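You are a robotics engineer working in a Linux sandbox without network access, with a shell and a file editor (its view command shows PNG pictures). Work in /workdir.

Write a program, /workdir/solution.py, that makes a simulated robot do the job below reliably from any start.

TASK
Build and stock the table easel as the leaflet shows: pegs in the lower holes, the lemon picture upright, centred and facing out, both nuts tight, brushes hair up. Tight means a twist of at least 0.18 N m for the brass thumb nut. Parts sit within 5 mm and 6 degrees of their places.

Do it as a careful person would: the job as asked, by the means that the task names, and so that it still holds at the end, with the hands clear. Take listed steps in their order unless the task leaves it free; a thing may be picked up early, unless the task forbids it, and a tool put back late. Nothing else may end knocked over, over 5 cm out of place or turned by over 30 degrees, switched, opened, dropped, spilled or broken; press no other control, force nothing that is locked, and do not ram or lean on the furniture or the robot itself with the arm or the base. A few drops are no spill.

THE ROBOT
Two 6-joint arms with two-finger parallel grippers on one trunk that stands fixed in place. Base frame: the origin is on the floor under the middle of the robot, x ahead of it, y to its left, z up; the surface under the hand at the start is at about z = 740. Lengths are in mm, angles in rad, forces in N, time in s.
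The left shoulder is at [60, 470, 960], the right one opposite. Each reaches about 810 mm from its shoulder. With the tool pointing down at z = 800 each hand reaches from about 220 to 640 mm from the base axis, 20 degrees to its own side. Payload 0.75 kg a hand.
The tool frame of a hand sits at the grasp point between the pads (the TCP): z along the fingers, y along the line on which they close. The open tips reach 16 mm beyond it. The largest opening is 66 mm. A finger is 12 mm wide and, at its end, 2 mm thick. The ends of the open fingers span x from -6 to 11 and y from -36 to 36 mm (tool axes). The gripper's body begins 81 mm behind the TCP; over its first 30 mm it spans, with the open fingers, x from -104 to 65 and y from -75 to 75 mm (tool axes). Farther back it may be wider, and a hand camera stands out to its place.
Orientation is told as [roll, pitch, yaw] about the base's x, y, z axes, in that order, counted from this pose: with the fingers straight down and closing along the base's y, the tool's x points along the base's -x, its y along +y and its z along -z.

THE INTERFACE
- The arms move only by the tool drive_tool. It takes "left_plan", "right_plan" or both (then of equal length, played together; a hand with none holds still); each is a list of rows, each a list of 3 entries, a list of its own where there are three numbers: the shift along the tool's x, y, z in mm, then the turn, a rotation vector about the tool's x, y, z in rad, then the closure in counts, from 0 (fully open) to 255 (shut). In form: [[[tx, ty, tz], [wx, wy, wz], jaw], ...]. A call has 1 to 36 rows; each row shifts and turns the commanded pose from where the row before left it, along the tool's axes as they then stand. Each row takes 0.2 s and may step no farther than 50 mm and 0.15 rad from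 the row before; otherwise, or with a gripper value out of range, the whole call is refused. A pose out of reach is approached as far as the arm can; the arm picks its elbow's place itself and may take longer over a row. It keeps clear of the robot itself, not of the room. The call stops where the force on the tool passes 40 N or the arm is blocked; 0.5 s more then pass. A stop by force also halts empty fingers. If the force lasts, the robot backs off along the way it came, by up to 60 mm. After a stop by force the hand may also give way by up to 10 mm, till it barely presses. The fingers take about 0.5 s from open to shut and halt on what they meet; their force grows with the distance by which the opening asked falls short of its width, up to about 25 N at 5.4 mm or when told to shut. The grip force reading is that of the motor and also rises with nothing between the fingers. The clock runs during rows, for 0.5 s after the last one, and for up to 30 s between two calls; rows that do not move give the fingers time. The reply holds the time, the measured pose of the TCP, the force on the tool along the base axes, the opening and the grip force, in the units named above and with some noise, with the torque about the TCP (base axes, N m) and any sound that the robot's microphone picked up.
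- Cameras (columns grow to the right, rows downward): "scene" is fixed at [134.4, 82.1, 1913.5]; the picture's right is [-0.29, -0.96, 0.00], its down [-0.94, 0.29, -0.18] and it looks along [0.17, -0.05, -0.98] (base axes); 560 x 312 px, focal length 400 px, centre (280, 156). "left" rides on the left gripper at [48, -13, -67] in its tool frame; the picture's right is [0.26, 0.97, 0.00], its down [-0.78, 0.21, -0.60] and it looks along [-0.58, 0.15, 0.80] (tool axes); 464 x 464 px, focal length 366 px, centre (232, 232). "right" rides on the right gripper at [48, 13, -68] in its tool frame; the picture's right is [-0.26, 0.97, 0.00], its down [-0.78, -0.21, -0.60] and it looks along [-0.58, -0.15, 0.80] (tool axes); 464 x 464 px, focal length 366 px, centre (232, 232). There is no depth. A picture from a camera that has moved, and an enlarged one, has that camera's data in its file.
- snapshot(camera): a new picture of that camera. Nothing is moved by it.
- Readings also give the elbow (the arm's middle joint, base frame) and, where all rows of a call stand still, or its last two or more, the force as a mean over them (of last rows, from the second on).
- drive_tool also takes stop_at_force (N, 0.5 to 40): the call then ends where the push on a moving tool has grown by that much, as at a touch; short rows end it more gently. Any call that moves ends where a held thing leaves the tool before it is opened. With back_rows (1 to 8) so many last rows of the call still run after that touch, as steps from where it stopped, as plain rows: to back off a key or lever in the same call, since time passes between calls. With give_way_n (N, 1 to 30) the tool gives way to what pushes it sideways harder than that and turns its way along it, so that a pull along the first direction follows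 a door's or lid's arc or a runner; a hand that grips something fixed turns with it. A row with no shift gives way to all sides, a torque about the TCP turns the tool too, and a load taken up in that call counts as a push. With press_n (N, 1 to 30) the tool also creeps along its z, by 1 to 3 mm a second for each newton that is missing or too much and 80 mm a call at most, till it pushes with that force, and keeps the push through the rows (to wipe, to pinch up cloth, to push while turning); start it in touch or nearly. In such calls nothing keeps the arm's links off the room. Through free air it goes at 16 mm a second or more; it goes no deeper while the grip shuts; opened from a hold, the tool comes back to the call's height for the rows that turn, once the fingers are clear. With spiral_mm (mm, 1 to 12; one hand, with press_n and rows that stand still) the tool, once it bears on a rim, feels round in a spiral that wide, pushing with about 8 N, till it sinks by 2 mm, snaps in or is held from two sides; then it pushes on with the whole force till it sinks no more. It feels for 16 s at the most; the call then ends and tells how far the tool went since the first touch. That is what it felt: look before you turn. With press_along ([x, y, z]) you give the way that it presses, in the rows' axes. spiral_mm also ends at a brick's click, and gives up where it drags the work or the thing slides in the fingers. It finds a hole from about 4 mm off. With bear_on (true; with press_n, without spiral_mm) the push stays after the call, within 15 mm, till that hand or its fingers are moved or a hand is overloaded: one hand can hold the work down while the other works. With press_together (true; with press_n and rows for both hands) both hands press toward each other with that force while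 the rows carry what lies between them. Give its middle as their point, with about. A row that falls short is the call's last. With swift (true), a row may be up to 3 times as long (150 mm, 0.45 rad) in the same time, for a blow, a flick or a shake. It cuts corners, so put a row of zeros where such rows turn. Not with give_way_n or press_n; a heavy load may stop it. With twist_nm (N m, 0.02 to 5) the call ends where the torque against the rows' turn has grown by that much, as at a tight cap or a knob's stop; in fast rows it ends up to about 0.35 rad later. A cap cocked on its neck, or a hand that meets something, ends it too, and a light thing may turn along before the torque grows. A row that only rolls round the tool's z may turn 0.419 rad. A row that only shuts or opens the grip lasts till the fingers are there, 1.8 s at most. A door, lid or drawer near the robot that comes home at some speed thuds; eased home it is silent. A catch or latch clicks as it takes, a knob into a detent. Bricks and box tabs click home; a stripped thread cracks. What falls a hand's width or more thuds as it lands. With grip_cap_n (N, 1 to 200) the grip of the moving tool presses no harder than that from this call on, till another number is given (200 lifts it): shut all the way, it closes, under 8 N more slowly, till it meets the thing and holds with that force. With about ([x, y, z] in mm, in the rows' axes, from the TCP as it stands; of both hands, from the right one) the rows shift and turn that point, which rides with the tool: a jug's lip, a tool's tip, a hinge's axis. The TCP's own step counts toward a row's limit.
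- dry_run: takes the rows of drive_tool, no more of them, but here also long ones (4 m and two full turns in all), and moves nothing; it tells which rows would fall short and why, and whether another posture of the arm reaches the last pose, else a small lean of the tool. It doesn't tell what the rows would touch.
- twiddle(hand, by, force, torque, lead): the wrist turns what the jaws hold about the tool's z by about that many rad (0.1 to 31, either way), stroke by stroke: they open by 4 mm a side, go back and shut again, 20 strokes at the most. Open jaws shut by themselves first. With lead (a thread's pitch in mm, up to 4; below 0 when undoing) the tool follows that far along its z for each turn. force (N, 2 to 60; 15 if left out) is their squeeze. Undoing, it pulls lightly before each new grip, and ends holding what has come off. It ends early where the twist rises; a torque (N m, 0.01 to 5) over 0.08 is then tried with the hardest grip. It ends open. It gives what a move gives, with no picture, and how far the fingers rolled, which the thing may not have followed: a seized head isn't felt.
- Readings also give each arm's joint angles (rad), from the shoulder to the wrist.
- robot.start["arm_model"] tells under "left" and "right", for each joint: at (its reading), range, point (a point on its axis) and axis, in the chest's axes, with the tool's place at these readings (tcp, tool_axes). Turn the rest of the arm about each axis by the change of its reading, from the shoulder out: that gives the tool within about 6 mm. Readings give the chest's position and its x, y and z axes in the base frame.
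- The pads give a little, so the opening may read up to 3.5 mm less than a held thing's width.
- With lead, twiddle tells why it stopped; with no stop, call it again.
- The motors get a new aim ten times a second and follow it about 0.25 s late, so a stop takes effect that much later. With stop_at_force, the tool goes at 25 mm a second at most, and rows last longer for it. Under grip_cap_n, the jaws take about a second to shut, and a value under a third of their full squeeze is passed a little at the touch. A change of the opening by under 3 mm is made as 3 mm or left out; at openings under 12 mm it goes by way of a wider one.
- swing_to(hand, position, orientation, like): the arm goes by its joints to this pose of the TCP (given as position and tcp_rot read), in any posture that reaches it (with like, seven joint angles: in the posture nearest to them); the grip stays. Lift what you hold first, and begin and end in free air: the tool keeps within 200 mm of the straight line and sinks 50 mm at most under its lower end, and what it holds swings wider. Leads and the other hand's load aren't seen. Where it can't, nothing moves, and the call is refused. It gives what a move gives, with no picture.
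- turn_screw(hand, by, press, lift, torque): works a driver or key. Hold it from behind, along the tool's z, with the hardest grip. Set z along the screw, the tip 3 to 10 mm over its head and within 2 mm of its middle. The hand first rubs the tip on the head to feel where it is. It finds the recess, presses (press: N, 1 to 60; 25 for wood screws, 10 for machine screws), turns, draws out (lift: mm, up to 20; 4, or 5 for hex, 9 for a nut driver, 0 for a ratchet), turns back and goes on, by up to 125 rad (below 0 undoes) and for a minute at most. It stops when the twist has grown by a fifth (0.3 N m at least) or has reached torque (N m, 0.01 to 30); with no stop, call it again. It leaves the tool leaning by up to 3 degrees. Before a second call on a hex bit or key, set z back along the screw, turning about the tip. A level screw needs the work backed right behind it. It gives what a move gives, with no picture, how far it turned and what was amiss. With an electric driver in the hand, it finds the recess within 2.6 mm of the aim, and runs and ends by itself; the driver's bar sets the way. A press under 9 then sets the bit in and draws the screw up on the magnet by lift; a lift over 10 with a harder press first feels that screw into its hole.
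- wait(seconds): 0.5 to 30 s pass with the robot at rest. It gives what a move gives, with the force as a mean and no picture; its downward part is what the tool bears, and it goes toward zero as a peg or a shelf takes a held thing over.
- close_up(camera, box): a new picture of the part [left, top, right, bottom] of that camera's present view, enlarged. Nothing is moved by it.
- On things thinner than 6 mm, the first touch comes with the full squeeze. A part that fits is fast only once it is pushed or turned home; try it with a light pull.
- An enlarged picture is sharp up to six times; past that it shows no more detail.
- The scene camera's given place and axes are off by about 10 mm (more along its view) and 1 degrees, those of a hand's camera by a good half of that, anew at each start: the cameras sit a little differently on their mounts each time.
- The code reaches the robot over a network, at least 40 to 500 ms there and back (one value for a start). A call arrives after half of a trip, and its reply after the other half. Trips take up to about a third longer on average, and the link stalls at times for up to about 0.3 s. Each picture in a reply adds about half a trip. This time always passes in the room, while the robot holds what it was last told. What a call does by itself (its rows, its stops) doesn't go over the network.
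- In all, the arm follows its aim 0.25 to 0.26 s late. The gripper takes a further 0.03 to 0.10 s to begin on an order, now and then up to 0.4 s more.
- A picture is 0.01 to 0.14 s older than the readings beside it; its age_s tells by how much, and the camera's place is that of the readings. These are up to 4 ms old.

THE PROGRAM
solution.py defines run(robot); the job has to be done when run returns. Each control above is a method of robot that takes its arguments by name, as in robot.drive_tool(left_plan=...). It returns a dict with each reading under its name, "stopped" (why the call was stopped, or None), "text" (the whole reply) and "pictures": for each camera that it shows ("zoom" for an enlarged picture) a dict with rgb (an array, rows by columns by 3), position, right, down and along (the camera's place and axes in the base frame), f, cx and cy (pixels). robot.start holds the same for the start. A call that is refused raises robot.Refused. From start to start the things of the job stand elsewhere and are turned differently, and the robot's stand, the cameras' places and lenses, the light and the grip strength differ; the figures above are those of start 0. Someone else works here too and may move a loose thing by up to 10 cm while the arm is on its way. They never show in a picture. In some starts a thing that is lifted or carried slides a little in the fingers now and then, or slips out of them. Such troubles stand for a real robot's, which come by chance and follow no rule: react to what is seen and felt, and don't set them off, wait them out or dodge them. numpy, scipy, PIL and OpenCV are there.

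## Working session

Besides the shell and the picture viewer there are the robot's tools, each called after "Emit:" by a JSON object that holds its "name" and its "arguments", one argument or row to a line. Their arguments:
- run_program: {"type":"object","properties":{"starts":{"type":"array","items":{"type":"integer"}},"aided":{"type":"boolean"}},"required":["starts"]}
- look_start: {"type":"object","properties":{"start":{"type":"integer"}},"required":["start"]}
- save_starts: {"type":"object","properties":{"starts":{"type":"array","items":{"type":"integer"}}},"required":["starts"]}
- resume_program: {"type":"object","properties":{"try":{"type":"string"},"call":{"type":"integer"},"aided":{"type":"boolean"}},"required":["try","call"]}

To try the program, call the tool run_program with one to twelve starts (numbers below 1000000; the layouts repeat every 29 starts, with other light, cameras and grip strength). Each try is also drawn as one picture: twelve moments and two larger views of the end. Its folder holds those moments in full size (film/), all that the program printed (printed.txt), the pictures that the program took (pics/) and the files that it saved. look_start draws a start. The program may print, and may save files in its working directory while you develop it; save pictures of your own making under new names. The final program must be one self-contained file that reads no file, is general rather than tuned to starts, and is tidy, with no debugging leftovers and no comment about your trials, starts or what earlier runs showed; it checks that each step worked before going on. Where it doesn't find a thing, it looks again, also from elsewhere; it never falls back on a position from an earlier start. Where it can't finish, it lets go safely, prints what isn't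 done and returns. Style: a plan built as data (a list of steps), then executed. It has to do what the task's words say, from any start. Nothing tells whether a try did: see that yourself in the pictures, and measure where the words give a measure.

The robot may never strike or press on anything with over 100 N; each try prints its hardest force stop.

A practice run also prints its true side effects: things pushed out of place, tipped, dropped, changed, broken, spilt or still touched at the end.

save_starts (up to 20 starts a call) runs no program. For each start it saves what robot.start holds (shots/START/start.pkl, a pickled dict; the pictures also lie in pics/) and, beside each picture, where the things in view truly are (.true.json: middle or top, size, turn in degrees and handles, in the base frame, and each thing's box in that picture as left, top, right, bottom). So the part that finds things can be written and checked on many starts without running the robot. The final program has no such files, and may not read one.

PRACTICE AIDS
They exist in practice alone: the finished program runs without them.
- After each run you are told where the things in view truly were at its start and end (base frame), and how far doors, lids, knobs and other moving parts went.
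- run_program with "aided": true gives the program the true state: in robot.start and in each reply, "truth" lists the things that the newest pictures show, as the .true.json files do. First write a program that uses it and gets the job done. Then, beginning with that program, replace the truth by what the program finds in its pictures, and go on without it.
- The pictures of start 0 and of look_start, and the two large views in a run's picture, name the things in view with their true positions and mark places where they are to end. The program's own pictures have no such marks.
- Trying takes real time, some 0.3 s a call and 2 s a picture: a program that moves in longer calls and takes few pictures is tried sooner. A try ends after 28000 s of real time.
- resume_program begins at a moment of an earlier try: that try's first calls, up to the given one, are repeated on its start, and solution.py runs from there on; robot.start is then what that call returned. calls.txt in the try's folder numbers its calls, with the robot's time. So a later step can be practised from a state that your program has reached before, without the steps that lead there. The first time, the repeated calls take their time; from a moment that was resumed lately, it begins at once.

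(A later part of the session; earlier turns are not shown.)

```bash
cd /workdir; cat src/g_find.py
```

```text
# ---------------------------------------------------------------- finding things

TABLE_HUES = np.array([-0.1, 0.21])
COMPASS = np.array([np.cos(np.arange(16) * np.pi / 8), np.sin(np.arange(16) * np.pi / 8)])
LEAST_IN_SIGHT = {'base': 0.5, 'leaflet': 0.3, 'canvas': 0.6, 'rack': 0.6}
CONVINCING = {'ledge': 0.72, 'upright': 0.77, 'rail': 0.72, 'clamp': 0.72, 'canvas': 0.62}
STANDS = {'canvas': 'holder', 'red brush': 'rack', 'blue brush': 'rack'}


def likeness(picture):
    """How much each pixel looks like each colour, taking the table's green as the measure."""
    rgb = cv2.GaussianBlur(picture.rgb, (0, 0), 0.7)
    tones, glare = tone(rgb), np.clip((rgb.max(-1) - np.float32(215)) / 30, 0, 1)[..., None]
    few, table = tones[::4, ::4].reshape(-1, 3), np.r_[2.8, TABLE_HUES]
    for width in (0.12, 0.08, 0.05):
        green = few[(norm(few[:, 1:] - table[1:]) < width) & (few[:, 0] > 2.3)]
        table = np.median(green, 0) if len(green) > 60 else table
    apart = []
    for mean, spread in zip(TONES, TONE_SPREADS):
        off = (tones - np.float32(table) - mean) / spread
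        paled = np.where(off * np.sign(mean) * (-1, 1, 1) < 0, 1 - 0.6 * glare, 1) if mean[0] >= 0 else 1
        apart.append(np.square(off * paled).sum(-1))
    like = 1 / (1 + np.square(np.stack(apart, -1) / 7))
    like[..., :1] *= 1 - glare
    like[..., 1:] *= 1 - like[..., :1]
    return like


class Sight:
    """A picture sorted into colours, with the depth and paint of the known things that it shows."""

    def __init__(self, world, picture):
        self.world, self.picture, self.like = world, picture, likeness(picture)

    def widen_table(self):
        """Takes the green that shows into the table's known extent."""
        v, u = np.nonzero(cv2.erode(self.like[..., 0], np.ones((9, 9)))[::4, ::4] > 0.5)
        C = self.picture.camera.T
        rays = self.picture.rays(4.0 * np.c_[u, v]) @ C[:3, :3].T
        rays = rays[rays[:, 2] < -0.45]
        if len(rays) > 300:
            low, high = np.percentile(C[:2, 3] + rays[:, :2] * (TABLE_Z - C[2, 3]) / rays[:, 2:], (0.5, 99.5), axis=0)
            self.world.table = np.array([np.minimum(low, self.world.table[0]), np.maximum(high, self.world.table[1])])

    def leave_out(self, thing):
        with_it = [other for other in self.world.things.values() if other is thing or other.parent is thing]
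        self.C, self.others = self.picture.camera.T, self.world.backdrop(with_it)
        grid = np.moveaxis(np.mgrid[:self.picture.size[1] + 1:3, :self.picture.size[0] + 1:3][::-1], 0, -1)
        self.rays = self.picture.rays(grid.reshape(-1, 2)) @ self.C[:3, :3].T
        depth, self.paint = (a.reshape(grid.shape[:2]) for a in cast(self.C[:3, 3], self.rays, self.others)[:2])
        self.depth = np.where(self.paint > 0, depth, 1e6)
        return self

    def colours(self, pixels, distance, paints):
        """At some pixels: the likeness to some paints, to what is known to be there, and whether that hides them."""
        u, v = np.moveaxis(np.clip(np.rint(pixels), 0, self.picture.size - 1).astype(int), -1, 0)
        known, depth = self.paint[(v + 1) // 3, (u + 1) // 3], self.depth[(v + 1) // 3, (u + 1) // 3]
        hidden = ~self.picture.holds(pixels) | (depth < distance - 3) | (known == paints)
        return self.like[v, u, paints], np.maximum(self.like[v, u, 0], self.like[v, u, known]), hidden

    def shows(self, shape, T):
        """The shares of a placed shape that are in sight, and that are in sight and look like the bare table."""
        seen = move(inv(self.C) @ T, shape.middle + 0.9 * (shape.skin(shape.radius / 5) - shape.middle))
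        pixels = self.picture.pixels(seen)
        hidden = self.colours(pixels, norm(seen), -1)[2]
        return (~hidden).mean(), (~hidden * self.colours(pixels, norm(seen), 0)[0]).mean()

    def seeds(self, colour, height):
        """Where things of a colour, with their middles at that height, may be."""
        like = np.zeros(self.paint.shape)
        some = cv2.dilate(self.like[..., PAINTS[colour]], np.ones((5, 5)))[::3, ::3]
        like[:some.shape[0], :some.shape[1]] = some
        rays = self.rays[((like > 0.3) & (self.paint != PAINTS[colour])).ravel() & (self.rays[:, 2] < -0.15)]
        return (self.C[:3, 3] + rays * (height - self.C[2, 3]) / rays[:, 2:])[:, :2]


class Template:
    """A shape that rests on the table, or some way above it. A place of it is an x, a y and a heading."""

    def __init__(self, shape, up, lift=0.0):
        T = swing(up, Z) @ shift(-shape.middle)
        self.shape, self.rest = shape, shift(0, 0, TABLE_Z + lift - shape.bottom(T)) @ T
        self.middle, self.round = move(self.rest, shape.middle), not shape.symmetry and abs(up[2]) > 0.9
        self.lift = lift
        solids = [solid for solid in shape.solids if solid.colour != 'table']
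        skins = [solid.middle + 0.85 * (solid.skin(shape.radius / 12) - solid.middle) for solid in solids]
        paints = np.repeat([PAINTS[solid.colour] for solid in solids], [len(skin) for skin in skins])
        paints[::2][paints[::2] == PAINTS['white']] = PAINTS['print']
        some = np.random.default_rng(0).permutation(len(paints))[:60]
        self.inside, self.paints = move(self.rest, np.vstack(skins)[some]), paints[some]
        directions = np.vstack([DRAWS[:40, :3], box(*[(-1, 1)] * 3)])
        self.corners = move(self.rest, shape.points[np.unique((shape.points @ directions.T).argmax(0))])

    def pose(self, place):
        return shift(place[0], place[1], 0) @ turn(Z, place[2]) @ self.rest

    def scores(self, sight, places):
        """How well, from 0 to 1, its colours show within its silhouette at each place and not around it."""
        views = hinge(2, places[:, 2])
        views[:, :2, 3] = places[:, :2]
        views = inv(sight.C) @ views
        inside, corners = (points @ views[:, :3, :3].transpose(0, 2, 1) + views[:, None, :3, 3]
                           for points in (self.inside, self.corners))
        like, _, hidden = sight.colours(sight.picture.pixels(inside), norm(inside), self.paints)
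        filled = np.where(hidden, 0.3, like).mean(1) * np.clip(3 * (~hidden).mean(1), 0, 1)
        distance, corners = norm(corners).min(1)[:, None], sight.picture.pixels(corners)
        margin = 1.5 + (2.5 + self.shape.radius / 60) * sight.picture.focal / distance[..., None]
        rim = np.take_along_axis(corners, (corners @ COMPASS).argmax(1)[..., None], 1) + margin * COMPASS.T
        sides = np.roll(rim, -1, 1) - rim
        rim = np.concatenate([rim + share * sides for share in (0.15, 0.5, 0.85)], 1)
        like, usual, hidden = sight.colours(rim, distance, PAINTS[self.shape.colour])
        clear = np.where(hidden, 0.6, np.maximum(usual, 0.6 * (1 - like)))
        worst = clear.reshape(len(places), 3, -1).mean(1).min(1)
        return filled * np.average(clear, 1, np.tile(np.sqrt(norm(sides)), 3)) * (0.4 + 0.6 * np.minimum(worst / 0.6, 1))

    def refine(self, sight, places):
        """The best place near each of some places, and its score."""
        length = np.ptp(self.corners[:, :2], axis=0).max()
        for width in (1, 0.7, 0.5, 0.3, 0.2, 0.1):
            jitter = sight.world.random.normal(0, width, (len(places), 70, 3)) * (3 + length / 16, 3 + length / 16, 0.12)
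            jitter[:, 0] = 0
            tried = places[:, None] + jitter * (1, 1, not self.round)
            scores = self.scores(sight, tried.reshape(-1, 3)).reshape(len(places), -1)
            places = tried[range(len(places)), scores.argmax(1)]
        return places, scores.max(1)

    def guesses(self, sight, seeds):
        """The best few places, well apart, near some seeds; with their scores."""
        if not len(seeds):
            return []
        random, draws = sight.world.random, min(len(seeds) * (6 if self.round else 120), 9000)
        places = np.c_[random.choice(seeds, draws) + random.normal(0, 2, (draws, 2)), random.uniform(-np.pi, np.pi, draws)]
        places, scores = self.refine(sight, places[self.apart(places, self.scores(sight, places), 14)])
        return [(scores[k], self, places[k]) for k in self.apart(places, scores, 4)]

    def apart(self, places, scores, count):
        kept, left = [], scores.copy()
        while len(kept) < count and left.max() >= 0:
            kept.append(left.argmax())
            left[norm(places[:, :2] - places[kept[-1], :2]) < min(np.ptp(self.corners, axis=0).min() + 8, 40)] = -1
        return kept


def templates(thing):
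    """The ways that a thing may rest: as things are laid out or, once it has been handled, on any side."""
    shape = CANVAS_IN_HOLDER if thing.kind == 'canvas' and not thing.handled else thing.shape
    ways = [Template(shape, X if thing.kind == 'upright' else Z, 4 * thing.kind.endswith('brush'))]
    if thing.handled:
        ups = [Z, X, -Z, Y, -X, -Y][:2 if thing.kind == 'rail' else {0: 3, 2: 4, 1: 6}[shape.symmetry]]
        ups = [shape.settled(up) for up in ups if np.ptp(shape.points @ up) < 60]
        lifts = (0, PLATE_Z) if shape.radius < 40 else (0,)
        return ways * (thing.kind == 'canvas' or thing.kind.endswith('brush')) + [
            Template(shape, up, lift) for up in ups for lift in lifts]
    return ways + [Template(shape, X)] * (thing.kind == 'peg')


def vacant(world, thing, places, lift):
    """Whether a thing may stand at each of some places: on the table or the base, and not within another thing."""
    points = np.c_[places[:, :2], np.full(len(places), TABLE_Z + lift + 5)]
    free = ((places[:, :2] > world.table[0] - 15) & (places[:, :2] < world.table[1] + 15)).all(1)
    if lift == PLATE_Z:
        free &= SHAPES['base'].solids[0].distance(move(inv(world['base'].T), points - 12 * Z)) < 0
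    for shape, T in world.placed([thing]):
        if shape is not SHAPES.get(STANDS.get(thing.kind)):
            free &= np.min([solid.distance(move(inv(T), points)) for solid in shape.solids], 0) > 3
    return free


def narrow_doubt(shape, T):
    """How far off a pose may be that was found by colours alone."""
    A, size = adjoint(shift(shape.middle)), shape.high - shape.low
    up, loose = np.abs(T[2, :3]), 2.5 if shape.colour == 'white' else 1
    return A @ np.diag(np.square(np.r_[3 + (1 - up) * (size / 22 + loose), 0.02 + 0.02 * loose * up])) @ A.T


def examine(sight, thing, template, place):
    """The way round, if there is a clear one, in which a guess fits the picture's edges."""
    ways, places = [], np.array([place, place + (0, 0, np.pi)][:1 if template.round else 2])
    if thing.kind in ('canvas', 'leaflet') and not thing.handled:
        places = places[np.cos(places[:, 2]) > 0]
    for place, score in zip(*template.refine(sight, places)):
        T = template.pose(place)
        if score < 0.2 or sight.shows(thing.shape, T)[0] < LEAST_IN_SIGHT.get(thing.kind, 0.8):
            continue
        found = fit(sight.picture, sight.C, template.shape, T, sight.others, narrow_doubt(thing.shape, T))
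        if found and found.count >= 30 and found.quality * score ** 0.5 > 0.38:
            turned_by = Rotation.from_matrix((found.T @ inv(template.rest))[:3, :3]).as_euler('xyz')[2]
            ways.append((found.quality, score, template, [*move(found.T, template.shape.middle)[:2], turned_by]))
    ways.sort(key=lambda way: -way[0])
    undecided = len(ways) > 1 and thing.kind not in ('rail', 'rack') and ways[0][0] < ways[1][0] + 0.08
    return [way for way in ways[:1] if way[0] > CONVINCING.get(thing.kind, 0.55) and not undecided]


def find(sight, thing):
    """Looks in a picture for a thing on the table, by its colours and then by its edges."""
    world, guesses = sight.world, []
    sight.leave_out(thing)
    for template in templates(thing):
        seeds = sight.seeds(thing.shape.colour, template.middle[2])
        guesses += template.guesses(sight, seeds[vacant(world, thing, seeds, template.lift)])
    verdicts = [verdict for score, template, place in sorted(guesses, key=lambda guess: -guess[0])[:4 + 4 * thing.handled]
                if score > 0.2 and vacant(world, thing, place[None], template.lift)[0]
                for verdict in examine(sight, thing, template, place)]
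    if not verdicts:
        return False
    *_, template, place = max(verdicts, key=lambda verdict: verdict[0] * verdict[1] ** 0.5)
    T, tilt = template.pose(place), 0.03 if thing.handled or thing.kind in STANDS else 0.003
    if thing.found and template.shape is thing.shape:
        T = min(T @ symmetries(thing.shape, 72), key=lambda alike: norm(gap(alike, thing.T)[3:]))
    thing.put(T, [40, 40, 2 if thing.handled else 0.2, tilt, tilt, 0.003 if template.round else 0.1],
              pivot=shift(*place[:2], TABLE_Z + template.lift))
    thing.play = None
    if template.shape is CANVAS_IN_HOLDER:
        world['holder'].put(T @ shift(0, 0, -HOLDER_FLOOR), flat_doubt(1.5, 0.01), thing)
    found = world.measure(sight.picture, thing, narrow_doubt(thing.shape, T) / 9)
    if not found or found.quality < SEEN:
        thing.lose()
    return thing.found


def scan(arm):
    """Takes a picture, measures what is known, and looks for what has been moved or not yet been found."""
    world, picture = arm.world, arm.world.shoot(arm.camera)
    sight = Sight(world, picture)
    sight.widen_table()
    seen = {thing: seen[0] for thing, seen in world.study([picture], world.things.values()).items()}
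    arm.views += bool(seen.get(world['base']))
    for thing in world.things.values() if arm.views >= 3 else [world['base']]:
        if thing.kind == 'holder' or thing.found and (thing.parent or seen.get(thing, None) is None):
            continue
        if thing.found:
            if seen[thing] and thing.quality > CONVINCING.get(thing.kind, 0):
                continue
            in_sight, bare = sight.leave_out(thing).shows(thing.shape, thing.T)
            note('  missed', thing.name, thing.quality, in_sight, bare) if in_sight > .5 else 0  # note
            if in_sight < 0.5 or bare < 0.12 and (in_sight < 0.8 or not thing.shape.symmetry):
                continue
        if find(sight, thing):
            seen[thing] = True
            note('  found', thing.name, thing.middle)
        elif thing.found and bare > 0.5 * in_sight:
            thing.lose()
    return seen


def viewpoints(arm, point, distances, slants, count=1500):
    """Random postures from which an arm's camera looks at a point, so far off and so far from the vertical."""
    random = arm.world.random
    slant, bearing = random.uniform(*slants, count), random.uniform(-np.pi, np.pi, count)
    C = hinge(2, bearing) @ hinge(1, np.pi - slant) @ hinge(2, random.uniform(-np.pi, np.pi, count))
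    C[:, :3, 3] = point - (C[:, :3, 2] - 0.1 * C[:, :3, 1]) * random.uniform(*distances, (count, 1))
    postures = inverse(arm.side, C @ inv(arm.camera.local))
    return postures[slack(postures) > 0.12]


def reach_any(arm, postures, margin=25.0):
    """Takes an arm to the first of some postures that is clear and can be got to."""
    obstacles, tries = arm.world.obstacles(arm), 0
    for q in postures[:60]:
        if tries < 3 and arm_clearance(arm, q[None], obstacles, laden=True)[0] >= margin:
            try:
                legs = route(arm, q)
            except Trouble:
                tries += 1
                continue
            drive(arm, legs)
            return True
    return False


def scan_from(arm, point, distances=(380, 520), slants=(0, 0.8)):
    postures = viewpoints(arm, np.r_[point[:2], TABLE_Z + 20], distances, slants)
    postures[:4] = postures[np.argsort(np.abs(postures[:4] - arm.q).max(1))]
    return scan(arm) if reach_any(arm, postures) else {}


def nearer_arm(world, point):
    arm = world.arms[int(point[1] < 0)]
    park(world.other(arm))
    return arm


def sweep(world, wanted, around):
    """Looks at the table from many places, outward from a point, until the wanted things are found."""
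    for spacing in (190, 150, 120):
        spots = np.array([(x, y) for x in np.arange(330, 780, spacing) for y in np.arange(-700, 800, spacing)], float)
        spots = np.vstack([around[:2], spots + world.random.uniform(-25, 25, spots.shape)])
        for spot in spots[np.argsort(norm(spots - around[:2]))]:
            if all(thing.found for thing in wanted):
                return
            if not world['base'].found or ((spot > world.table[0] + 30) & (spot < world.table[1] - 30)).all():
                scan_from(nearer_arm(world, spot), spot)
        for thing in wanted:
            thing.handled |= not thing.found and thing.kind not in ('base', 'leaflet', 'holder', 'rack')
    missing = [thing.name for thing in wanted if not thing.found]
    if missing:
        raise Trouble('not found: ' + ', '.join(missing))


def survey(world):
    """Finds the base, learns each arm's errors from views of it, and finds everything else."""
    base = world['base']
    for arm in world.arms:
        arm.anchor()
    sweep(world, [base], np.array([500.0, 60.0]))
    for arm in world.arms:
        park(world.other(arm))
        for _ in range(14):
            if arm.views < 6:
                scan_from(arm, base.middle + (0, 20 * arm.side * arm.views, 0), (330, 480), (0, 1))
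        if arm.views < 4:
            raise Trouble(f'the {arm.name} camera does not see the base')
    for arm in world.arms[::-1]:
        for spot in ((-80, 380), (120, 380), (-120, 150)):
            if not all(thing.found for thing in world.things.values()):
                park(world.other(arm))
                scan_from(arm, base.T[:2, 3] + np.multiply(spot, (1, arm.side)))
    sweep(world, list(world.things.values()), base.middle)
    world.surveyed, base.play = True, base.covariance(flat_doubt(6, 0.03), base.T)
```

```bash
cd /workdir; cat src/h_grasp.py
```

```text
# ---------------------------------------------------------------- choosing grasps

@dataclass
class Grasps:
    """Tool poses in a thing's frame, with the width that each takes and a cost."""
    T: np.ndarray
    width: np.ndarray
    cost: np.ndarray

    def __add__(self, more):
        return Grasps(*(np.concatenate(pair) for pair in zip(vars(self).values(), vars(more).values())))


def pinches(closing, width, spots, ahead=-Z, angles=range(0, 360, 10)):
    """Grasps that close along an axis at some points, given with costs, and come from a fan of directions."""
    tools, costs = [], []
    for (point, cost), angle, sign in itertools.product(spots, angles, (1, -1)):
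        along = move(turn(closing, np.radians(angle)), ahead)
        axes = np.c_[np.cross(sign * closing, along), sign * closing, along]
        tools.append(pose(axes, point - axes @ PAD))
        costs.append(cost)
    return Grasps(np.array(tools), np.full(len(costs), float(width)), np.array(costs, float))


def lengthwise(x, z, farthest, weight):
    return [((x, y, z), weight * abs(y) / 50) for y in np.linspace(-farthest, farthest, 13)]


POST_SPOTS = [((0, 0, z), abs(z - 120) / 40) for z in range(10, 231, 20)]
GRASPS = {
    'upright': pinches(Y, 22, POST_SPOTS) + pinches(X, 14, POST_SPOTS),
    'ledge': pinches(X, 52, lengthwise(-10, 7, 96, 2)),
    'clamp': pinches(X, 49, lengthwise(-8.5, 13, 84, 2)),
    'rail': pinches(X, 24, lengthwise(0, 7, 54, 1.5)) + pinches(Z, 14, lengthwise(0, 7, 54, 1.5), X),
    'canvas': pinches(X, 16, [((0, y, 114), abs(y) / 50) for y in range(-75, 76, 15)]
                      + [((0, y, z), 2) for y in (-78, 78) for z in (55, 70, 85, 100)]),
    'peg': pinches(Y, 14, [((0, 0, 34), 0)], angles=range(0, 181, 6)),
    'nut': pinches(Y, 25.5, [((0, 0, 13), 0)], angles=range(0, 91, 6))
    + pinches(Y, 25.5, [((0, 0, 8), 1)], angles=range(108, 181, 12)),
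    'cup': pinches(Y, 49.5, [((0, 0, 43), 0)], angles=range(0, 91, 10))
    + pinches(Y, 44.5, [((0, 0, 14), 2)], angles=range(90, 181, 15)),
    **{f'{colour} pot': pinches(Y, 31.5, [((0, 0, 32), 0)], angles=range(0, 91, 10))
       + pinches(Y, 30, [((0, 0, 10), 2)], angles=range(90, 181, 15)) for colour in ('yellow', 'green')},
    **{f'{colour} brush': pinches(Y, 11, [((0, 0, 80), 0), ((0, 0, 55), 1.5), ((0, 0, 112), 1.5)], angles=range(20, 141, 10))
       for colour in ('red', 'blue')}}
HOVER, RETREAT = 70.0, 50.0
LEANS = np.array([0, 0.15, 0.25, 0.35, 0.43, 0.5])
LAID_DOWN = ('upright', 'peg', 'red brush', 'blue brush')


def backed(tool, distance):
    return tool @ shift(0, 0, -distance)


def tipped(lean):
    """A canvas that is too far for an upright hand is pulled forward by its top, so that its holder tips."""
    return turn_about((-30, 0, -HOLDER_FLOOR), Y, -lean)


def forked(lean):
    """How the open hand is set against a grasp to reach over the top of a canvas that it is going to tip."""
    return turn_about((8, 0, 130), Y, -1.6 * lean) @ shift(-20 * (lean > 0), 0, 0)


def hand_at(arm, tool, opening):
    """An arm's links at a tool pose and backed off from there."""
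    return [part for back in (0, RETREAT) for part in arm.placed(inverse(arm.side, backed(tool, back)), opening)]


@dataclass
class Target:
    """Where a thing is to go, the straight way by which it comes in, seen from there, what will be beside
    it, and how far it is to be turned clockwise there."""
    T: np.ndarray
    out: np.ndarray
    distance: float
    beside: tuple = ()
    kind: str = 'fitted'
    stroke: float = 0.0


def on_table(T):
    return Target(T, Z, 35.0, kind='table')


def aloft(T, beside=()):
    return Target(T, Z, 0.0, beside, 'aloft')


@dataclass
class Station:
    """Where a tool takes or leaves a thing, how wide it opens there, and how far it tips the thing."""
    cost: float
    tool: np.ndarray = None
    opening: float = 0.0
    lean: float = 0.0


def cheapest(choices):
    return min(choices, key=lambda choice: choice.cost)


class Reach:
    """How well an arm can hold a thing at a target by each grasp, or as it is held. The costs are lower bounds
    until worked out. After setbacks chance has a say in them, so that other ways are tried."""

    def __init__(self, arm, thing, target, wanted=None, turns=48, leans=(0,), held=False):
        self.arm, self.thing, self.target, self.held = arm, thing, target, held
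        self.grasps = Grasps(inv(thing.local)[None], np.array([arm.width]), np.zeros(1)) if held else GRASPS[thing.kind]
        self.floor = thing.shape.bottom(target.T) if target.kind == 'table' else TABLE_Z
        self.which = np.flatnonzero(np.ones(len(self.grasps.T)) if wanted is None else wanted)
        self.tools = target.T @ symmetries(thing.shape, turns).repeat(len(leans), 0) @ self.grasps.T[self.which, None]
        self.leans, self.stations = np.resize(leans, self.tools.shape[1]), {}
        self.strain = np.square(self.leans / 0.35) + self.lift_off_table()
        forks, tips = (target.T @ np.array([way(lean) for lean in self.leans]) @ inv(target.T) for way in (forked, tipped))
        shares = np.linspace(0, 1, 4 + int(target.distance / 50))
        self.postures = inverse(arm.side, np.stack(
            [backed(forks @ self.tools, share * (RETREAT if target.kind == 'fitted' else HOVER)) for share in (1, 0.6, 0.25, 0)]
            + [tips @ shift(share * target.distance * target.out) @ self.tools for share in shares]
            + [target.T @ turn(Z, -angle) @ inv(target.T) @ self.tools for angle in np.arange(target.stroke, 0, -0.2)[::-1]], 2))
        room = slack(self.postures).min(-1)
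        fine = (room > (-0.02 if held else 0.02)) & (np.abs(np.diff(self.postures, axis=-2)).max((-1, -2)) < 0.7)
        self.strain += np.where(fine, sum(3 * np.square(np.maximum(1 - room / ample, 0)) for ample in (0.35, 0.12)), np.inf)
        self.strain += arm.world.random.uniform(0, np.clip(arm.world.setbacks - 1, 0, 4), room.shape)
        self.strain += (0.2 if thing.kind in KEPT_UPRIGHT else 0.03) * np.nan_to_num(self.postures[..., 4, 5]) ** 2
        self.costs, some = np.full(len(self.grasps.T), np.inf), self.strain.min(1) < np.inf
        self.which, self.tools, self.postures, self.strain = (a[some] for a in (self.which, self.tools, self.postures, self.strain))
        self.costs[self.which] = self.strain.min(1)

    def lift_off_table(self):
        """Raises the tools where the fingers would touch the table; gives the cost of that."""
        lowest = (self.tools[..., 2, :3:2] @ np.vstack([FINGER_TIP, FINGER_ROOT])[:, ::2].T).min(-1) + self.tools[..., 2, 3]
        rise = np.maximum(self.floor + 2 - lowest, 0)
        self.tools[..., 2, 3] += rise * (not self.held)
        level = (np.abs(self.tools[..., 2, 1]) < 0.2) & (self.tools[..., 2, 2] < 0.3)
        return np.where((rise < 6.5) & (level | (self.target.kind != 'table')), np.square(rise / 4), np.inf)

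    def station(self, g):
        """The best station for a grasp, with the opening that leaves most room."""
        if g not in self.stations:
            tried = self.tried(g, np.searchsorted(self.which, g)) if g in self.which else ()
            self.stations[g] = cheapest([Station(np.inf), *tried])
            self.costs[g] = self.stations[g].cost
        return self.stations[g]

    def tried(self, g, row):
        obstacles = self.arm.world.placed([self.thing]) + [(PLATFORM, np.eye(4)), *self.target.beside]
        width, some, best = self.grasps.width[g], np.flatnonzero(self.strain[row] < np.inf), np.inf

        def room(postures, opening, *more):
            return arm_clearance(self.arm, postures, obstacles + list(more), opening, floor=self.floor - 5) + 2.5 * self.held

        def cost(least):
            return np.where(least > 1, np.square(np.maximum(7 - least, 0)) / 8, np.inf)

        rooms = room(self.postures[row, some, 4], width) if len(some) else np.zeros(0)
        bounds = self.strain[row, some] + cost(rooms)
        for k in np.argsort(bounds)[:16]:
            if bounds[k] >= best - 0.2:
                break
            postures, lean = self.postures[row, some[k]], self.leans[some[k]]
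            laden = room(postures[4:], width).min()
            openings = np.unique(np.minimum(width + np.array([WIDEST] if lean else [7, 12, 18, 28]), WIDEST))
            previous = np.inf
            for opening in openings if laden > 1 else ():
                itself = [] if self.held else [(self.thing.shape, self.target.T)]
                least = min(laden, room(postures[:4], opening, *itself).min())
                total = self.strain[row, some[k]] + cost(least) + (openings[-1] - opening) / 50
                if total >= previous:
                    break
                yield Station(total, self.tools[row, some[k]], opening, lean)
                best, previous = min(best, total), total


@dataclass
class Carry:
    """One arm's way of taking a thing to a target."""
    cost: float
    arm: Arm = None
    width: float = 0.0
    pick: Station = None
    drop: Station = None
    target: Target = None


def link(start, end, liking=0.0):
    """The best carry between two reaches of an arm."""
    best, own = Carry(np.inf), start.grasps.cost + liking
    for _ in range(1500):
        g = (own + start.costs + end.costs).argmin()
        if own[g] + start.costs[g] + end.costs[g] >= best.cost - 0.2:
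            break
        if g not in end.stations:
            end.station(g)
        elif g not in start.stations:
            start.station(g)
        if g in start.stations and g in end.stations:
            best = cheapest([best, Carry(own[g] + start.costs[g] + end.costs[g], start.arm, start.grasps.width[g],
                                         start.station(g), end.station(g), end.target)])
    return best


def free_places(world, thing, count, ys, height=0.0, tumbled=False):
    """Random places within some bounds of y, well clear of everything, on the table or about that high above it."""
    lying = thing.kind in LAID_DOWN and not height
    rest = Template(thing.shape, thing.shape.settled(X) if lying else Z)
    places = []
    for _ in range(count // 2):
        poses = np.array([rest.pose(spot) for spot in world.random.uniform((250, ys[0], -np.pi), (620, ys[1], np.pi), (80, 3))])
        poses[:, 2, 3] += height * world.random.uniform(0.6, 1.4, len(poses))
        if tumbled:
            poses[:, :3, :3] = Rotation.from_quat(world.random.normal(size=(len(poses), 4))).as_matrix()
        skins = SKINS[thing.kind] @ poses[:, :3, :3].transpose(0, 2, 1) + poses[:, None, :3, 3]
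        room = clearance(skins, np.zeros(skins.shape[1]), world.placed([thing]), TABLE_Z if height else 0, 70)
        inside = ((skins[..., :2] > world.table[0] + 25) & (skins[..., :2] < world.table[1] - 25)).all((1, 2))
        spots = move(inv(world['base'].T), poses[:, :3, 3]) - (0, 50, 0)
        places += list(poses[inside & ((spots[:, 0] < 0) | (np.abs(spots[:, 1]) > 260)) & (room > (60 if height else 24))])
        if len(places) >= count:
            break
    return places[:count]


def pickers(world, thing):
    """The reaches for a thing where it is: in a hand, on the table or on the easel."""
    giver = world.holder_of(thing)
    if giver:
        return [Reach(world.other(giver), thing, aloft(thing.T, hand_at(giver, giver.T, giver.width + 20)))]
    place = on_table(thing.T) if thing.parent is None else Target(thing.T, Z, 0.0)
    leans = LEANS if world['holder'].parent is thing else (0,)
    return [Reach(arm, thing, place, turns=72, leans=leans) for arm in world.arms]


def possible(reaches):
    return any(reach.station(g).cost < np.inf for reach in reaches for g in reach.which[np.argsort(reach.costs[reach.which])])


def relay(starts, ends, height, tumbled):
    """The whole cost and the first carry of the best way found by a place on the table or, at a height, by the
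    other hand."""
    thing, world, options, by_air = starts[0].thing, starts[0].arm.world, [], height > 0
    count = 80 if thing.shape.symmetry or tumbled else 30
    for T in free_places(world, thing, count, (-250, 250 if by_air else 600), height, tumbled):
        place = aloft(T) if by_air else on_table(T)
        drops, picks = ([Reach(each.arm, thing, place, each.costs < np.inf, 12) for each in some] for some in (starts, ends))
        options += [(start, drop, pick, end) for start, drop in zip(starts, drops) for pick, end in zip(picks, ends)
                    if not by_air or start.arm is not end.arm]
    total, best, own = np.inf, None, GRASPS[thing.kind].cost
    for _ in range(40):
        bounds = [(own + a.costs + b.costs).min() + (own + c.costs + d.costs).min() for a, b, c, d in options]
        if min(bounds, default=np.inf) >= total - 0.5:
            break
        start, drop, pick, end = options.pop(np.argmin(bounds))
        towards = world.random.uniform(-1, 1, 2) * (0.02, 1.5 * (not thing.shape.symmetry)) * by_air
        first = link(start, drop, np.c_[start.grasps.T[:, 1, 3], start.grasps.T[:, 2, 2]] @ towards)
        if first.cost < np.inf:
            if by_air:
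                pick.target = aloft(drop.target.T, hand_at(first.arm, first.drop.tool, first.width + 20))
            cost = first.cost + link(pick, end).cost
            total, best = (cost, first) if cost < total else (total, best)
    return total, best


def plan_fetch(world, thing, target):
    """The first carry that brings a thing toward a target: straight there, to the table or to the other hand."""
    starts, ends = pickers(world, thing), [Reach(arm, thing, target) for arm in world.arms]
    best = cheapest(link(start, end) for start in starts for end in ends if start.arm is end.arm)
    total, handy = best.cost, thing.shape.radius > 60 and thing.kind != 'upright'
    for height, tumbled, detour in ((0, False, 4), (150, False, 6 if handy else 14), (220, True, 18)):
        if total > detour + 1.5 and (height or thing.kind != 'canvas') and all(map(possible, (starts, ends))):
            cost, first = relay(starts, ends, height, tumbled)
            total, best = (cost + detour, first) if cost + detour < total else (total, best)
    return replace(best, cost=total)


def plan_moves(world, thing, ys):
    """Carries of a thing to free places on the table, the best first."""
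    carries = [link(start, Reach(start.arm, thing, on_table(T), start.costs < np.inf, 12))
               for start, T in itertools.product(pickers(world, thing), free_places(world, thing, 30, ys))]
    return sorted((carry for carry in carries if carry.cost < np.inf), key=lambda carry: carry.cost)


def station_for(arm, target):
    """The best way to bring what a hand holds to a target."""
    station = Reach(arm, arm.load, target, held=True).station(0)
    if station.cost == np.inf:
        raise Trouble(f'the {arm.load.name} cannot be brought there as it is held')
    return station
```

```bash
cd /workdir; cat src/e_arm.py src/f_world.py
```

```text
# ---------------------------------------------------------------- driving an arm

def joint_reading(reply, name):
    return np.delete(np.array(reply[name + '_joint angles'], float), 2)


def told_pose(shot):
    u, _, v = np.linalg.svd(np.array([shot['right'], shot['down'], shot['along']]).T)
    return pose(u @ v, shot['position'])


def hand_spheres(side):
    """Points with radii that cover a gripper and, apart from it, one finger."""
    def cover(pieces):
        skins = [Solid(points).skin(spacing) for points, spacing, _ in pieces]
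        return np.vstack([np.c_[skin, np.full(len(skin), piece[2])] for skin, piece in zip(skins, pieces)])
    return (cover([(piece, 16, 4) for piece in hand_pieces(side)]),
            cover([(FINGER_TIP, 5, 0), (FINGER_ROOT, 11, 1.5)]))


class Arm:
    """An arm with its gripper and camera. It offsets each command by the joints' sag and friction."""
    PARKED = np.array([-0.9, -0.5, 1.7, 0.0, 1.5, 0.0])
    MASSES = ((1, 0.8, (20, 0, 200)), (2, 0.7, (0, 0, 160)), (5, 0.9, (0, 0, 90)))
    SOFTNESS = np.array([0, 2.75, 2.55, 9, 4.5, 0]) / 1000
    FRICTION = np.array([4, 12, 6.5, 4, 4, 5]) / 1000
    GRAIN = np.array([0.1] * 3 + [np.radians(0.01)] * 3)  # the robot rounds each row to this

    def __init__(self, world, name):
        self.world, self.name, self.side = world, name, SIDES[name]
        start = world.robot.start
        self.joints = Joints(world.belief, self.side, joint_reading(start, name))
        self.camera = Frame(world.belief, name)
        self.camera.put(told_pose(start['pictures'][name]), doubt(5, 0.008), self.joints)
        self.hand, self.finger = hand_spheres(self.side)
        self.width, self.jaw, self.load = start[name + '_grip_width'], 0, None
        self.way, self.turned_at, self.learned, self.trust = np.ones(6, int), None, np.zeros((2, 6)), 0
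        self.sent, self.aim, self.views, self.wrench = None, None, 0, None

    @property
    def q(self):
        return self.joints.q

    @property
    def T(self):
        return self.joints.T

    def placed(self, q=None, opening=None):
        """Its links and fingers as placed shapes."""
        frames, opening = chain(self.side, self.q if q is None else q), opening or self.width
        return ([(UPPER_LINK, frames[1]), (LOWER_LINK, frames[2]), (HANDS[self.side], frames[6])]
                + [(FINGERS[sign], frames[6] @ shift(0, sign * opening / 2, 0)) for sign in (1, -1)])

    def spheres(self, postures, opening):
        """Centres, for each posture, and radii of spheres that cover the arm."""
        frames, finger = chain(self.side, postures), self.finger + (0, opening / 2, 0, 0)
        links = [(6, np.vstack([self.hand, finger, finger * (1, -1, 1, 1)])),
                 (2, np.array([(0, 0, z, 46.0) for z in range(0, 301, 30)])),
                 (1, np.array([(0, 0, z, 55.0) for z in range(180, 301, 40)]))]
        centres = [points[:, :3] @ frames[k][:, :3, :3].transpose(0, 2, 1) + frames[k][:, None, :3, 3]
                   for k, points in links]
        return np.concatenate(centres, 1), np.concatenate([points[:, 3] for _, points in links])

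    def sag(self, q):
        frames, S, torque = chain(self.side, q), screws(self.side, q), np.zeros(6)
        for k, mass, centre in self.MASSES:
            torque[:k + 1] += 9.8e-3 * mass * (S[:3].T + np.cross(S[3:].T, move(frames[k], centre)))[:k + 1, 2]
        return self.SOFTNESS * torque

    def lag(self, q):
        """How far a command has to lie beyond joints that have come to rest."""
        return self.sag(q) + self.learned[(self.way + 1) // 2, range(6)]

    def excess(self):
        return self.sent - self.joints.reading - self.joints.errors[2] - self.lag(self.q)

    def learn(self):
        """Corrects the lag by where the last free move ended, as far as the readings and pictures tell."""
        used = (self.way + 1) // 2, range(6)
        self.learned[used], self.trust = np.clip(self.learned[used] + self.trust * self.excess(), -0.016, 0.016), 0

    def anchor(self):
        """Makes the commanded pose known by naming it."""
        q = self.joints.reading + self.sag(self.q)
        T = forward(self.side, q)
        try:
            self.world.call('swing_to', hand=self.name, position=T[:3, 3].tolist(), like=np.insert(q, 2, 0).tolist(),
                            orientation=Rotation.from_matrix(T[:3, :3] @ DOWN).as_euler('xyz').tolist())
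        except self.world.robot.Refused:
            pass
        self.sent, self.aim, self.trust = q, T, 0

    def send(self, commands, **options):
        rows, longer = [], 3 if options.get('swift') else 1
        for T in forward(self.side, np.array(commands)):
            step = gap(self.aim, T)
            parts = int(max(norm(step[:3]) / 49, norm(step[3:]) / 0.148) / longer) + 1
            for here in [nudge(self.aim, step * (k + 1) / parts) for k in range(parts)]:
                row = np.rint(gap(self.aim, here) / self.GRAIN) * self.GRAIN
                self.aim = nudge(self.aim, row)
                rows.append([row[:3].tolist(), row[3:].tolist(), self.jaw])
        self.sent = commands[-1]
        for k in range(0, len(rows), 36):
            stopped = self.world.call('drive_tool', **{self.name + '_plan': rows[k:k + 36]}, **options)['stopped']
            if stopped:
                self.anchor()
                raise Stopped(f'the {self.name} arm was {stopped}')

    def commands(self, path, pace):
        """Those that lead through the postures of a path by at most pace mm a row."""
        tools, turns = forward(self.side, path), np.abs(np.diff(path, axis=0))
        strides = np.maximum(norm(np.diff(tools[:, :3, 3], axis=0)), 260 * norm(turns))
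        run = np.r_[0, np.cumsum(strides + 1e-6)]
        for count in itertools.count(1):
            ramp = np.minimum(np.minimum(np.arange(count) + 1, count - np.arange(count)), max(1, min(pace / 8, 4)))
            if run[-1] * ramp.max() / ramp.sum() <= pace:
                break
        stops = np.r_[0, np.cumsum(ramp)] / ramp.sum() * run[-1]
        postures = np.array([np.interp(stops, run, column) for column in path.T]).T
        commands = []
        for k, q in enumerate(postures):
            ahead = postures[k:] - q
            change = ahead[(np.abs(ahead) > 0.0015).argmax(0), range(6)]
            way = np.where(change != 0, np.sign(change), self.way).astype(int)
            self.way, self.turned_at = way, np.where(way != self.way, q, self.turned_at)
            commands.append(q - self.joints.errors[:2].sum(0) + self.lag(q) + self.FRICTION * self.way)
        return commands + commands[-1:]

    def follow(self, *legs, pace=35.0, touching=False, **options):
        """Moves through the postures of some legs, at one pace or at one for each leg."""
        self.learn()
        commands, start, self.turned_at, paces = [], self.q, self.q, np.resize(pace, len(legs))
        for leg, pace in zip(legs, paces):
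            path = np.vstack([start, leg])
            commands, start = commands + self.commands(path, pace), path[-1]
        commands += commands[-1:] * int(pace < 15) + [commands[-1] - self.FRICTION * self.way]
        self.send(commands, swift=bool(paces.max() > 40), **options)
        if np.abs(self.excess()).max() > 0.09:
            self.anchor()
            raise Trouble(f'the {self.name} arm did not get where it was sent')
        self.trust = (0.25 if pace > 25 else 0.45) * (self.way * (start - self.turned_at) > 0.005) * (not touching)

    def straight(self, start, T):
        path = inverse(self.side, between(start, T))
        if slack(path).min() < -0.09 or np.abs(np.diff(np.vstack([self.q, path]), axis=0)).max() > 0.5:
            raise Trouble(f'the {self.name} arm cannot go straight there')
        return path

    def go(self, T, pace=12.0, touching=False):
        """Takes the tool to a pose in a straight line."""
        self.follow(self.straight(self.T, T)[1:], pace=pace, touching=touching)

    def run_up(self, T, back):
        """Comes to a pose from a little way back, so that all joints have taken up their slack for going on."""
        path = self.straight(shift(back) @ T, T)
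        run = path[-1] - path[0]
        way = np.where(np.abs(run) > 0.0005, np.sign(run), self.way)
        run = way * np.maximum(way * run, 0.008)
        self.follow([path[-1] - run], [path[-1] - run / 4], path[-1:], pace=5)

    def off_by(self, T):
        step = gap(self.T, T)
        return max(norm(step[:3]), 80 * norm(step[3:]))

    def settle(self, T, back, within=1.3):
        """Goes to a pose and tries again, from a little way back, until the readings agree."""
        if self.off_by(T) > 7:
            self.go(T)
        for _ in range(3):
            if self.off_by(T) > within:
                self.run_up(T, back)

    def open(self, width):
        self.jaw = int(round(255 * (1 - np.clip(width, 0, WIDEST) / WIDEST)))
        self.send([self.sent])

    def shut(self, force):
        self.learn()
        self.jaw = 255
        self.send([self.sent] * 2, grip_cap_n=force)


# ---------------------------------------------------------------- the world: looking and keeping clear

THINGS = {'base': 'base', 'leaflet': 'leaflet', 'canvas': 'canvas', 'holder': 'holder', 'rack': 'rack',
          'ledge': 'ledge', 'upright 1': 'upright', 'upright 2': 'upright', 'rail': 'rail', 'clamp': 'clamp',
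          'cup': 'cup', 'yellow pot': 'yellow pot', 'green pot': 'green pot', 'red brush': 'red brush',
          'blue brush': 'blue brush', 'nut 1': 'nut', 'nut 2': 'nut', 'peg 1': 'peg', 'peg 2': 'peg'}
PLATFORM = Shape([Solid(box((-200, 170), (-900, 900), (600, 845)))]
                 + [Solid(box((-20, 140), (y - 80, y + 80), (845, 1010))) for y in (-470, 470)])
UNSEEN = Shape([Solid(box((200, 1100), (-900, 900), (TABLE_Z, TABLE_Z + 160)))])
SEEN = 0.48


class World:
    """The robot, the things on the table and what the pictures tell of them."""

    def __init__(self, robot):
        self.robot, self.belief, self.random = robot, Filter(), np.random.default_rng(0)
        self.arms = [Arm(self, name) for name in SIDES]
        self.things = {name: Thing(self.belief, name, kind) for name, kind in THINGS.items()}
        self.lenses = {name: Picture(None, shot['rgb'], shot['f'], (shot['cx'], shot['cy']))
                       for name, shot in robot.start['pictures'].items()}
        self.table, self.surveyed = np.array([(450.0, 0.0), (451.0, 1.0)]), False
        self.done, self.setbacks = [], 0

    def __getitem__(self, name):
        return self.things[name]

    def other(self, arm):
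        return self.arms[arm is self.arms[0]]

    def holder_of(self, thing):
        return next((arm for arm in self.arms if arm.load is thing), None)

    def swap(self, one, other):
        self.things[one], self.things[other] = self[other], self[one]
        self[one].name, self[other].name = one, other

    def relocate(self, thing, T):
        """Notes that a thing has been taken from where it rested."""
        if self['holder'].parent is thing:
            self['holder'].put(self['holder'].T, flat_doubt(4, 0.04))
        thing.parent, thing.local = None, T

    def call(self, control, **arguments):
        reply = getattr(self.robot, control)(**arguments)
        for arm in self.arms:
            if arm.name + '_joint angles' in reply:
                reading, arm.width = joint_reading(reply, arm.name), reply[arm.name + '_grip_width']
                arm.wrench = np.array([reply[arm.name + '_force'], reply[arm.name + '_wrist_torque']])
                if arm.name + '_plan' in arguments or np.abs(reading - arm.joints.reading).max() > 1e-4:
                    arm.joints.moved(reading)
        return reply

    def placed(self, without=()):
        return [(thing.shape, thing.T) for thing in self.things.values() if thing.found and thing not in without]

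    def backdrop(self, without=()):
        """All that a camera may see."""
        top = Shape([Solid(box(*self.table.T, (TABLE_Z - 30, TABLE_Z)), 'table')])
        return self.placed(without) + [(top, np.eye(4))] + [part for arm in self.arms for part in arm.placed()]

    def window(self, camera, C, points):
        """The part of a camera's view, as left, top, right and bottom, that shows some points enlarged."""
        lens = self.lenses[camera.name]
        pixels = np.clip(lens.pixels(move(inv(C), points)), 0, lens.size)
        share = np.clip(((np.ptp(pixels, axis=0) + 16) / lens.size).max(), 1 / 4, 1)
        corner = np.clip((pixels.min(0) + pixels.max(0) - share * lens.size) / 2, 0, (1 - share) * lens.size)
        return np.rint(np.r_[corner, corner + share * lens.size]).astype(int).tolist()

    def shoot(self, camera, window=None):
        if window is None or window[2] - window[0] > 0.8 * self.lenses[camera.name].size[0]:
            shot = self.call('snapshot', camera=camera.name)['pictures'][camera.name]
        else:
            shot = self.call('close_up', camera=camera.name, box=window)['pictures']['zoom']
        return Picture(camera, shot['rgb'], shot['f'], (shot['cx'], shot['cy']))

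    def fit(self, picture, thing, sought=None):
        spread = self.belief.spread(relative(thing, picture.camera))
        found = fit(picture, picture.camera.T, thing.shape, thing.T, self.backdrop([thing]), spread, sought)
        return found if found and found.count >= 22 else None

    def measure(self, picture, thing, sought=None):
        """Corrects the belief by a thing's edges in a picture. Gives the fit, or None if the thing is hidden."""
        for again in (True, True, False):
            found = self.fit(picture, thing, sought)
            if not found or found.quality < SEEN:
                return found
            G, step = relative(thing, picture.camera), gap(thing.T, found.T)
            self.belief.correct(G, step)
            if not again or norm(step[:3]) < 4 and norm(step[3:]) < 0.03:
                self.belief.P = self.belief.narrowed(G, found.information)
                return found

    def track(self, pictures, thing):
        """Measures a thing in some pictures and allows for a jolt if that fits them clearly better. Tells for each
        picture whether the thing was seen, or None if it was hidden."""
        before, outcomes = self.belief.state(), []
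        for jolt, order in ((0, 1), (1, 1), (1, -1))[:len(pictures) + 1]:
            self.belief.restore(before)
            thing.loosen(jolt)
            fits = [self.measure(picture, thing) for picture in pictures[::order]][::order]
            if len(pictures) > 1:
                fits = [found and self.fit(picture, thing) for found, picture in zip(fits, pictures)]
            if not jolt:
                weights = np.array([min(found.count, 80) if found else 1e-3 for found in fits])
            thing.quality = np.average([found.quality if found else 0.4 for found in fits], weights=weights)
            merit = thing.quality - 0.08 if jolt else max(thing.quality, SEEN)
            outcomes.append((merit, self.belief.state(), [found and bool(found.quality >= SEEN) for found in fits]))
            if merit > 0.85 or weights.max() < 30:
                break
        _, state, seen = max(outcomes, key=lambda outcome: outcome[0])
        self.belief.restore(state)
        note('    jolt', thing.name, [outcome[0] for outcome in outcomes]) if state is not outcomes[0][1] else 0  # note
        return seen

    def picture(self, camera, points=None):
        """A new picture, enlarged around the points if any are given."""
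        return self.shoot(camera, None if points is None else self.window(camera, camera.T, points))

    def study(self, pictures, things):
        return {thing: self.track(pictures, thing) for thing in things if thing.found}

    def look(self, camera, things):
        return {thing: seen[0] for thing, seen in self.study([self.picture(camera)], things).items()}

    def obstacles(self, arm, without=()):
        unseen = [] if self.surveyed else [(UNSEEN, np.eye(4))]
        return self.placed([arm.load, *without]) + self.other(arm).placed() + [(PLATFORM, np.eye(4))] + unseen


def clearance(points, radii, obstacles, floor=TABLE_Z, most=30.0):
    """For each set of spheres, its least distance from the table and the obstacles, up to a most."""
    least = np.minimum((points[..., 2] - radii).min(1) - floor, most)
    low, high = (points - radii[:, None]).min(1) - most, (points + radii[:, None]).max(1) + most
    for shape, T in obstacles:
        corners = move(T, box(*zip(shape.low, shape.high)))
        sets = np.flatnonzero(((low < corners.max(0)) & (high > corners.min(0))).all(1) & (least > -3))
        local = (points[sets] - T[:3, 3]) @ T[:3, :3]
        i, j = np.nonzero(np.maximum(shape.low - local, local - shape.high).max(2) - radii < least[sets, None])
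        if len(i):
            distance = np.min([solid.distance(local[i, j]) for solid in shape.solids], 0)
            np.minimum.at(least, sets[i], distance - radii[j])
    return least


def arm_clearance(arm, postures, obstacles, opening=None, laden=False, floor=TABLE_Z):
    """The clearance of an arm, and of its load if laden, in each posture."""
    points, radii = arm.spheres(postures, arm.width if opening is None else opening)
    if laden and arm.load:
        skin, tools = move(arm.load.local, SKINS[arm.load.kind]), forward(arm.side, postures)
        points = np.concatenate([points, skin @ tools[:, :3, :3].transpose(0, 2, 1) + tools[:, None, :3, 3]], 1)
        radii = np.r_[radii, np.zeros(len(skin))]
    return clearance(points, radii, obstacles, floor)


SKINS = {kind: shape.skin(max(6, shape.radius / 10)) for kind, shape in SHAPES.items()}
KEPT_UPRIGHT = ('cup', 'yellow pot', 'green pot')


def route(arm, goal, margin=18.0, sway=0.5):
    """Postures that take an arm to a goal posture clear of everything, by way of random ones if need be."""
    world, start = arm.world, arm.q
    obstacles, weights = world.obstacles(arm), np.array([550, 500, 400, 130, 220, 110])
    ends = arm_clearance(arm, np.array([start, goal]), obstacles, laden=True) - 1.5

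    def lean(postures):
        if arm.load is None or arm.load.kind not in KEPT_UPRIGHT:
            return np.zeros(len(postures))
        return angle_between((forward(arm.side, postures) @ arm.load.local)[:, :3, 2], Z)

    def passable(postures):
        room = [end + 0.08 * norm((postures - q) * weights) for end, q in zip(ends, (start, goal))]
        return ((arm_clearance(arm, postures, obstacles, laden=True) >= np.minimum(np.minimum(*room), margin))
                & (lean(postures) < lean(np.array([start, goal])).max() + sway))

    def leg(a, b):
        return np.linspace(a, b, int(norm((b - a) * weights) / 18) + 2)

    def around(q):
        """Postures above and behind one."""
        tools = [shift(0, 0, up) @ forward(arm.side, q) @ shift(0, 0, -back)
                 for up, back in ((70, 0), (180, 0), (320, 0), (0, 70), (80, 70), (200, 140))]
        return np.vstack([inverse(arm.side, np.array(tools)), q - np.outer((0.25, 0.55, 0.9), np.eye(6)[1])])

    nodes, verdicts = np.array([start, goal]), {}
    for spread in (0, 0.2, 0.3, 0.5, 0.5, 1, 1, 1.5, 2):
        extra = np.vstack([around(start), around(goal)])
        if spread:
            mixed = nodes[world.random.integers(len(nodes), size=(2, 30))]
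            extra = mixed[0] + world.random.uniform(0, 0.5, (30, 1)) * (mixed[1] - mixed[0])
            extra += spread * (world.random.normal(0, (0.3, 0.25, 0.3, 0.5, 0.4, 0.5), (30, 6)) - (0, 0.3, 0, 0, 0, 0))
        extra = extra[slack(extra) > 0]
        nodes = np.vstack([nodes, extra[passable(extra)]]) if len(extra) else nodes
        lengths = norm((nodes[:, None] - nodes) * weights) + 120
        for _ in range(80):
            failed = np.array([edge for edge, passed in verdicts.items() if not passed], int).reshape(-1, 2)
            blame = 15 * np.bincount(failed.ravel(), minlength=len(nodes))
            costs = lengths + blame + blame[:, None]
            costs[failed[:, 0], failed[:, 1]] = costs[failed[:, 1], failed[:, 0]] = np.inf
            before = dijkstra(costs, indices=1, return_predecessors=True)[1]
            if before[0] < 0:
                break
            way = [0]
            while way[-1] != 1:
                way.append(before[way[-1]])
            for i, j in zip(way, way[1:]):
                if (i, j) not in verdicts:
                    verdicts[i, j] = passable(leg(nodes[i], nodes[j])).all()
                if not verdicts[i, j]:
                    break
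            else:
                return [leg(nodes[i], nodes[j]) for i, j in zip(way, way[1:])]
    raise Trouble(f'no way was found for the {arm.name} arm')


def drive(arm, legs):
    for leg in legs:
        arm.follow(leg[1:], pace=40.0 if arm.load else 80.0)


def travel(arm, goal):
    """Takes an arm to a posture; the other arm makes way if need be."""
    other = arm.world.other(arm)
    if np.abs(goal - arm.q).max() > 0.02:
        try:
            legs = route(arm, goal)
        except Trouble:
            if not other.load:
                drive(other, route(other, Arm.PARKED))
            legs = route(arm, goal, 10.0, 1.2)
        drive(arm, legs)


def park(*arms):
    for arm in arms:
        if np.abs(Arm.PARKED - arm.q).max() > 0.15:
            travel(arm, Arm.PARKED)
```

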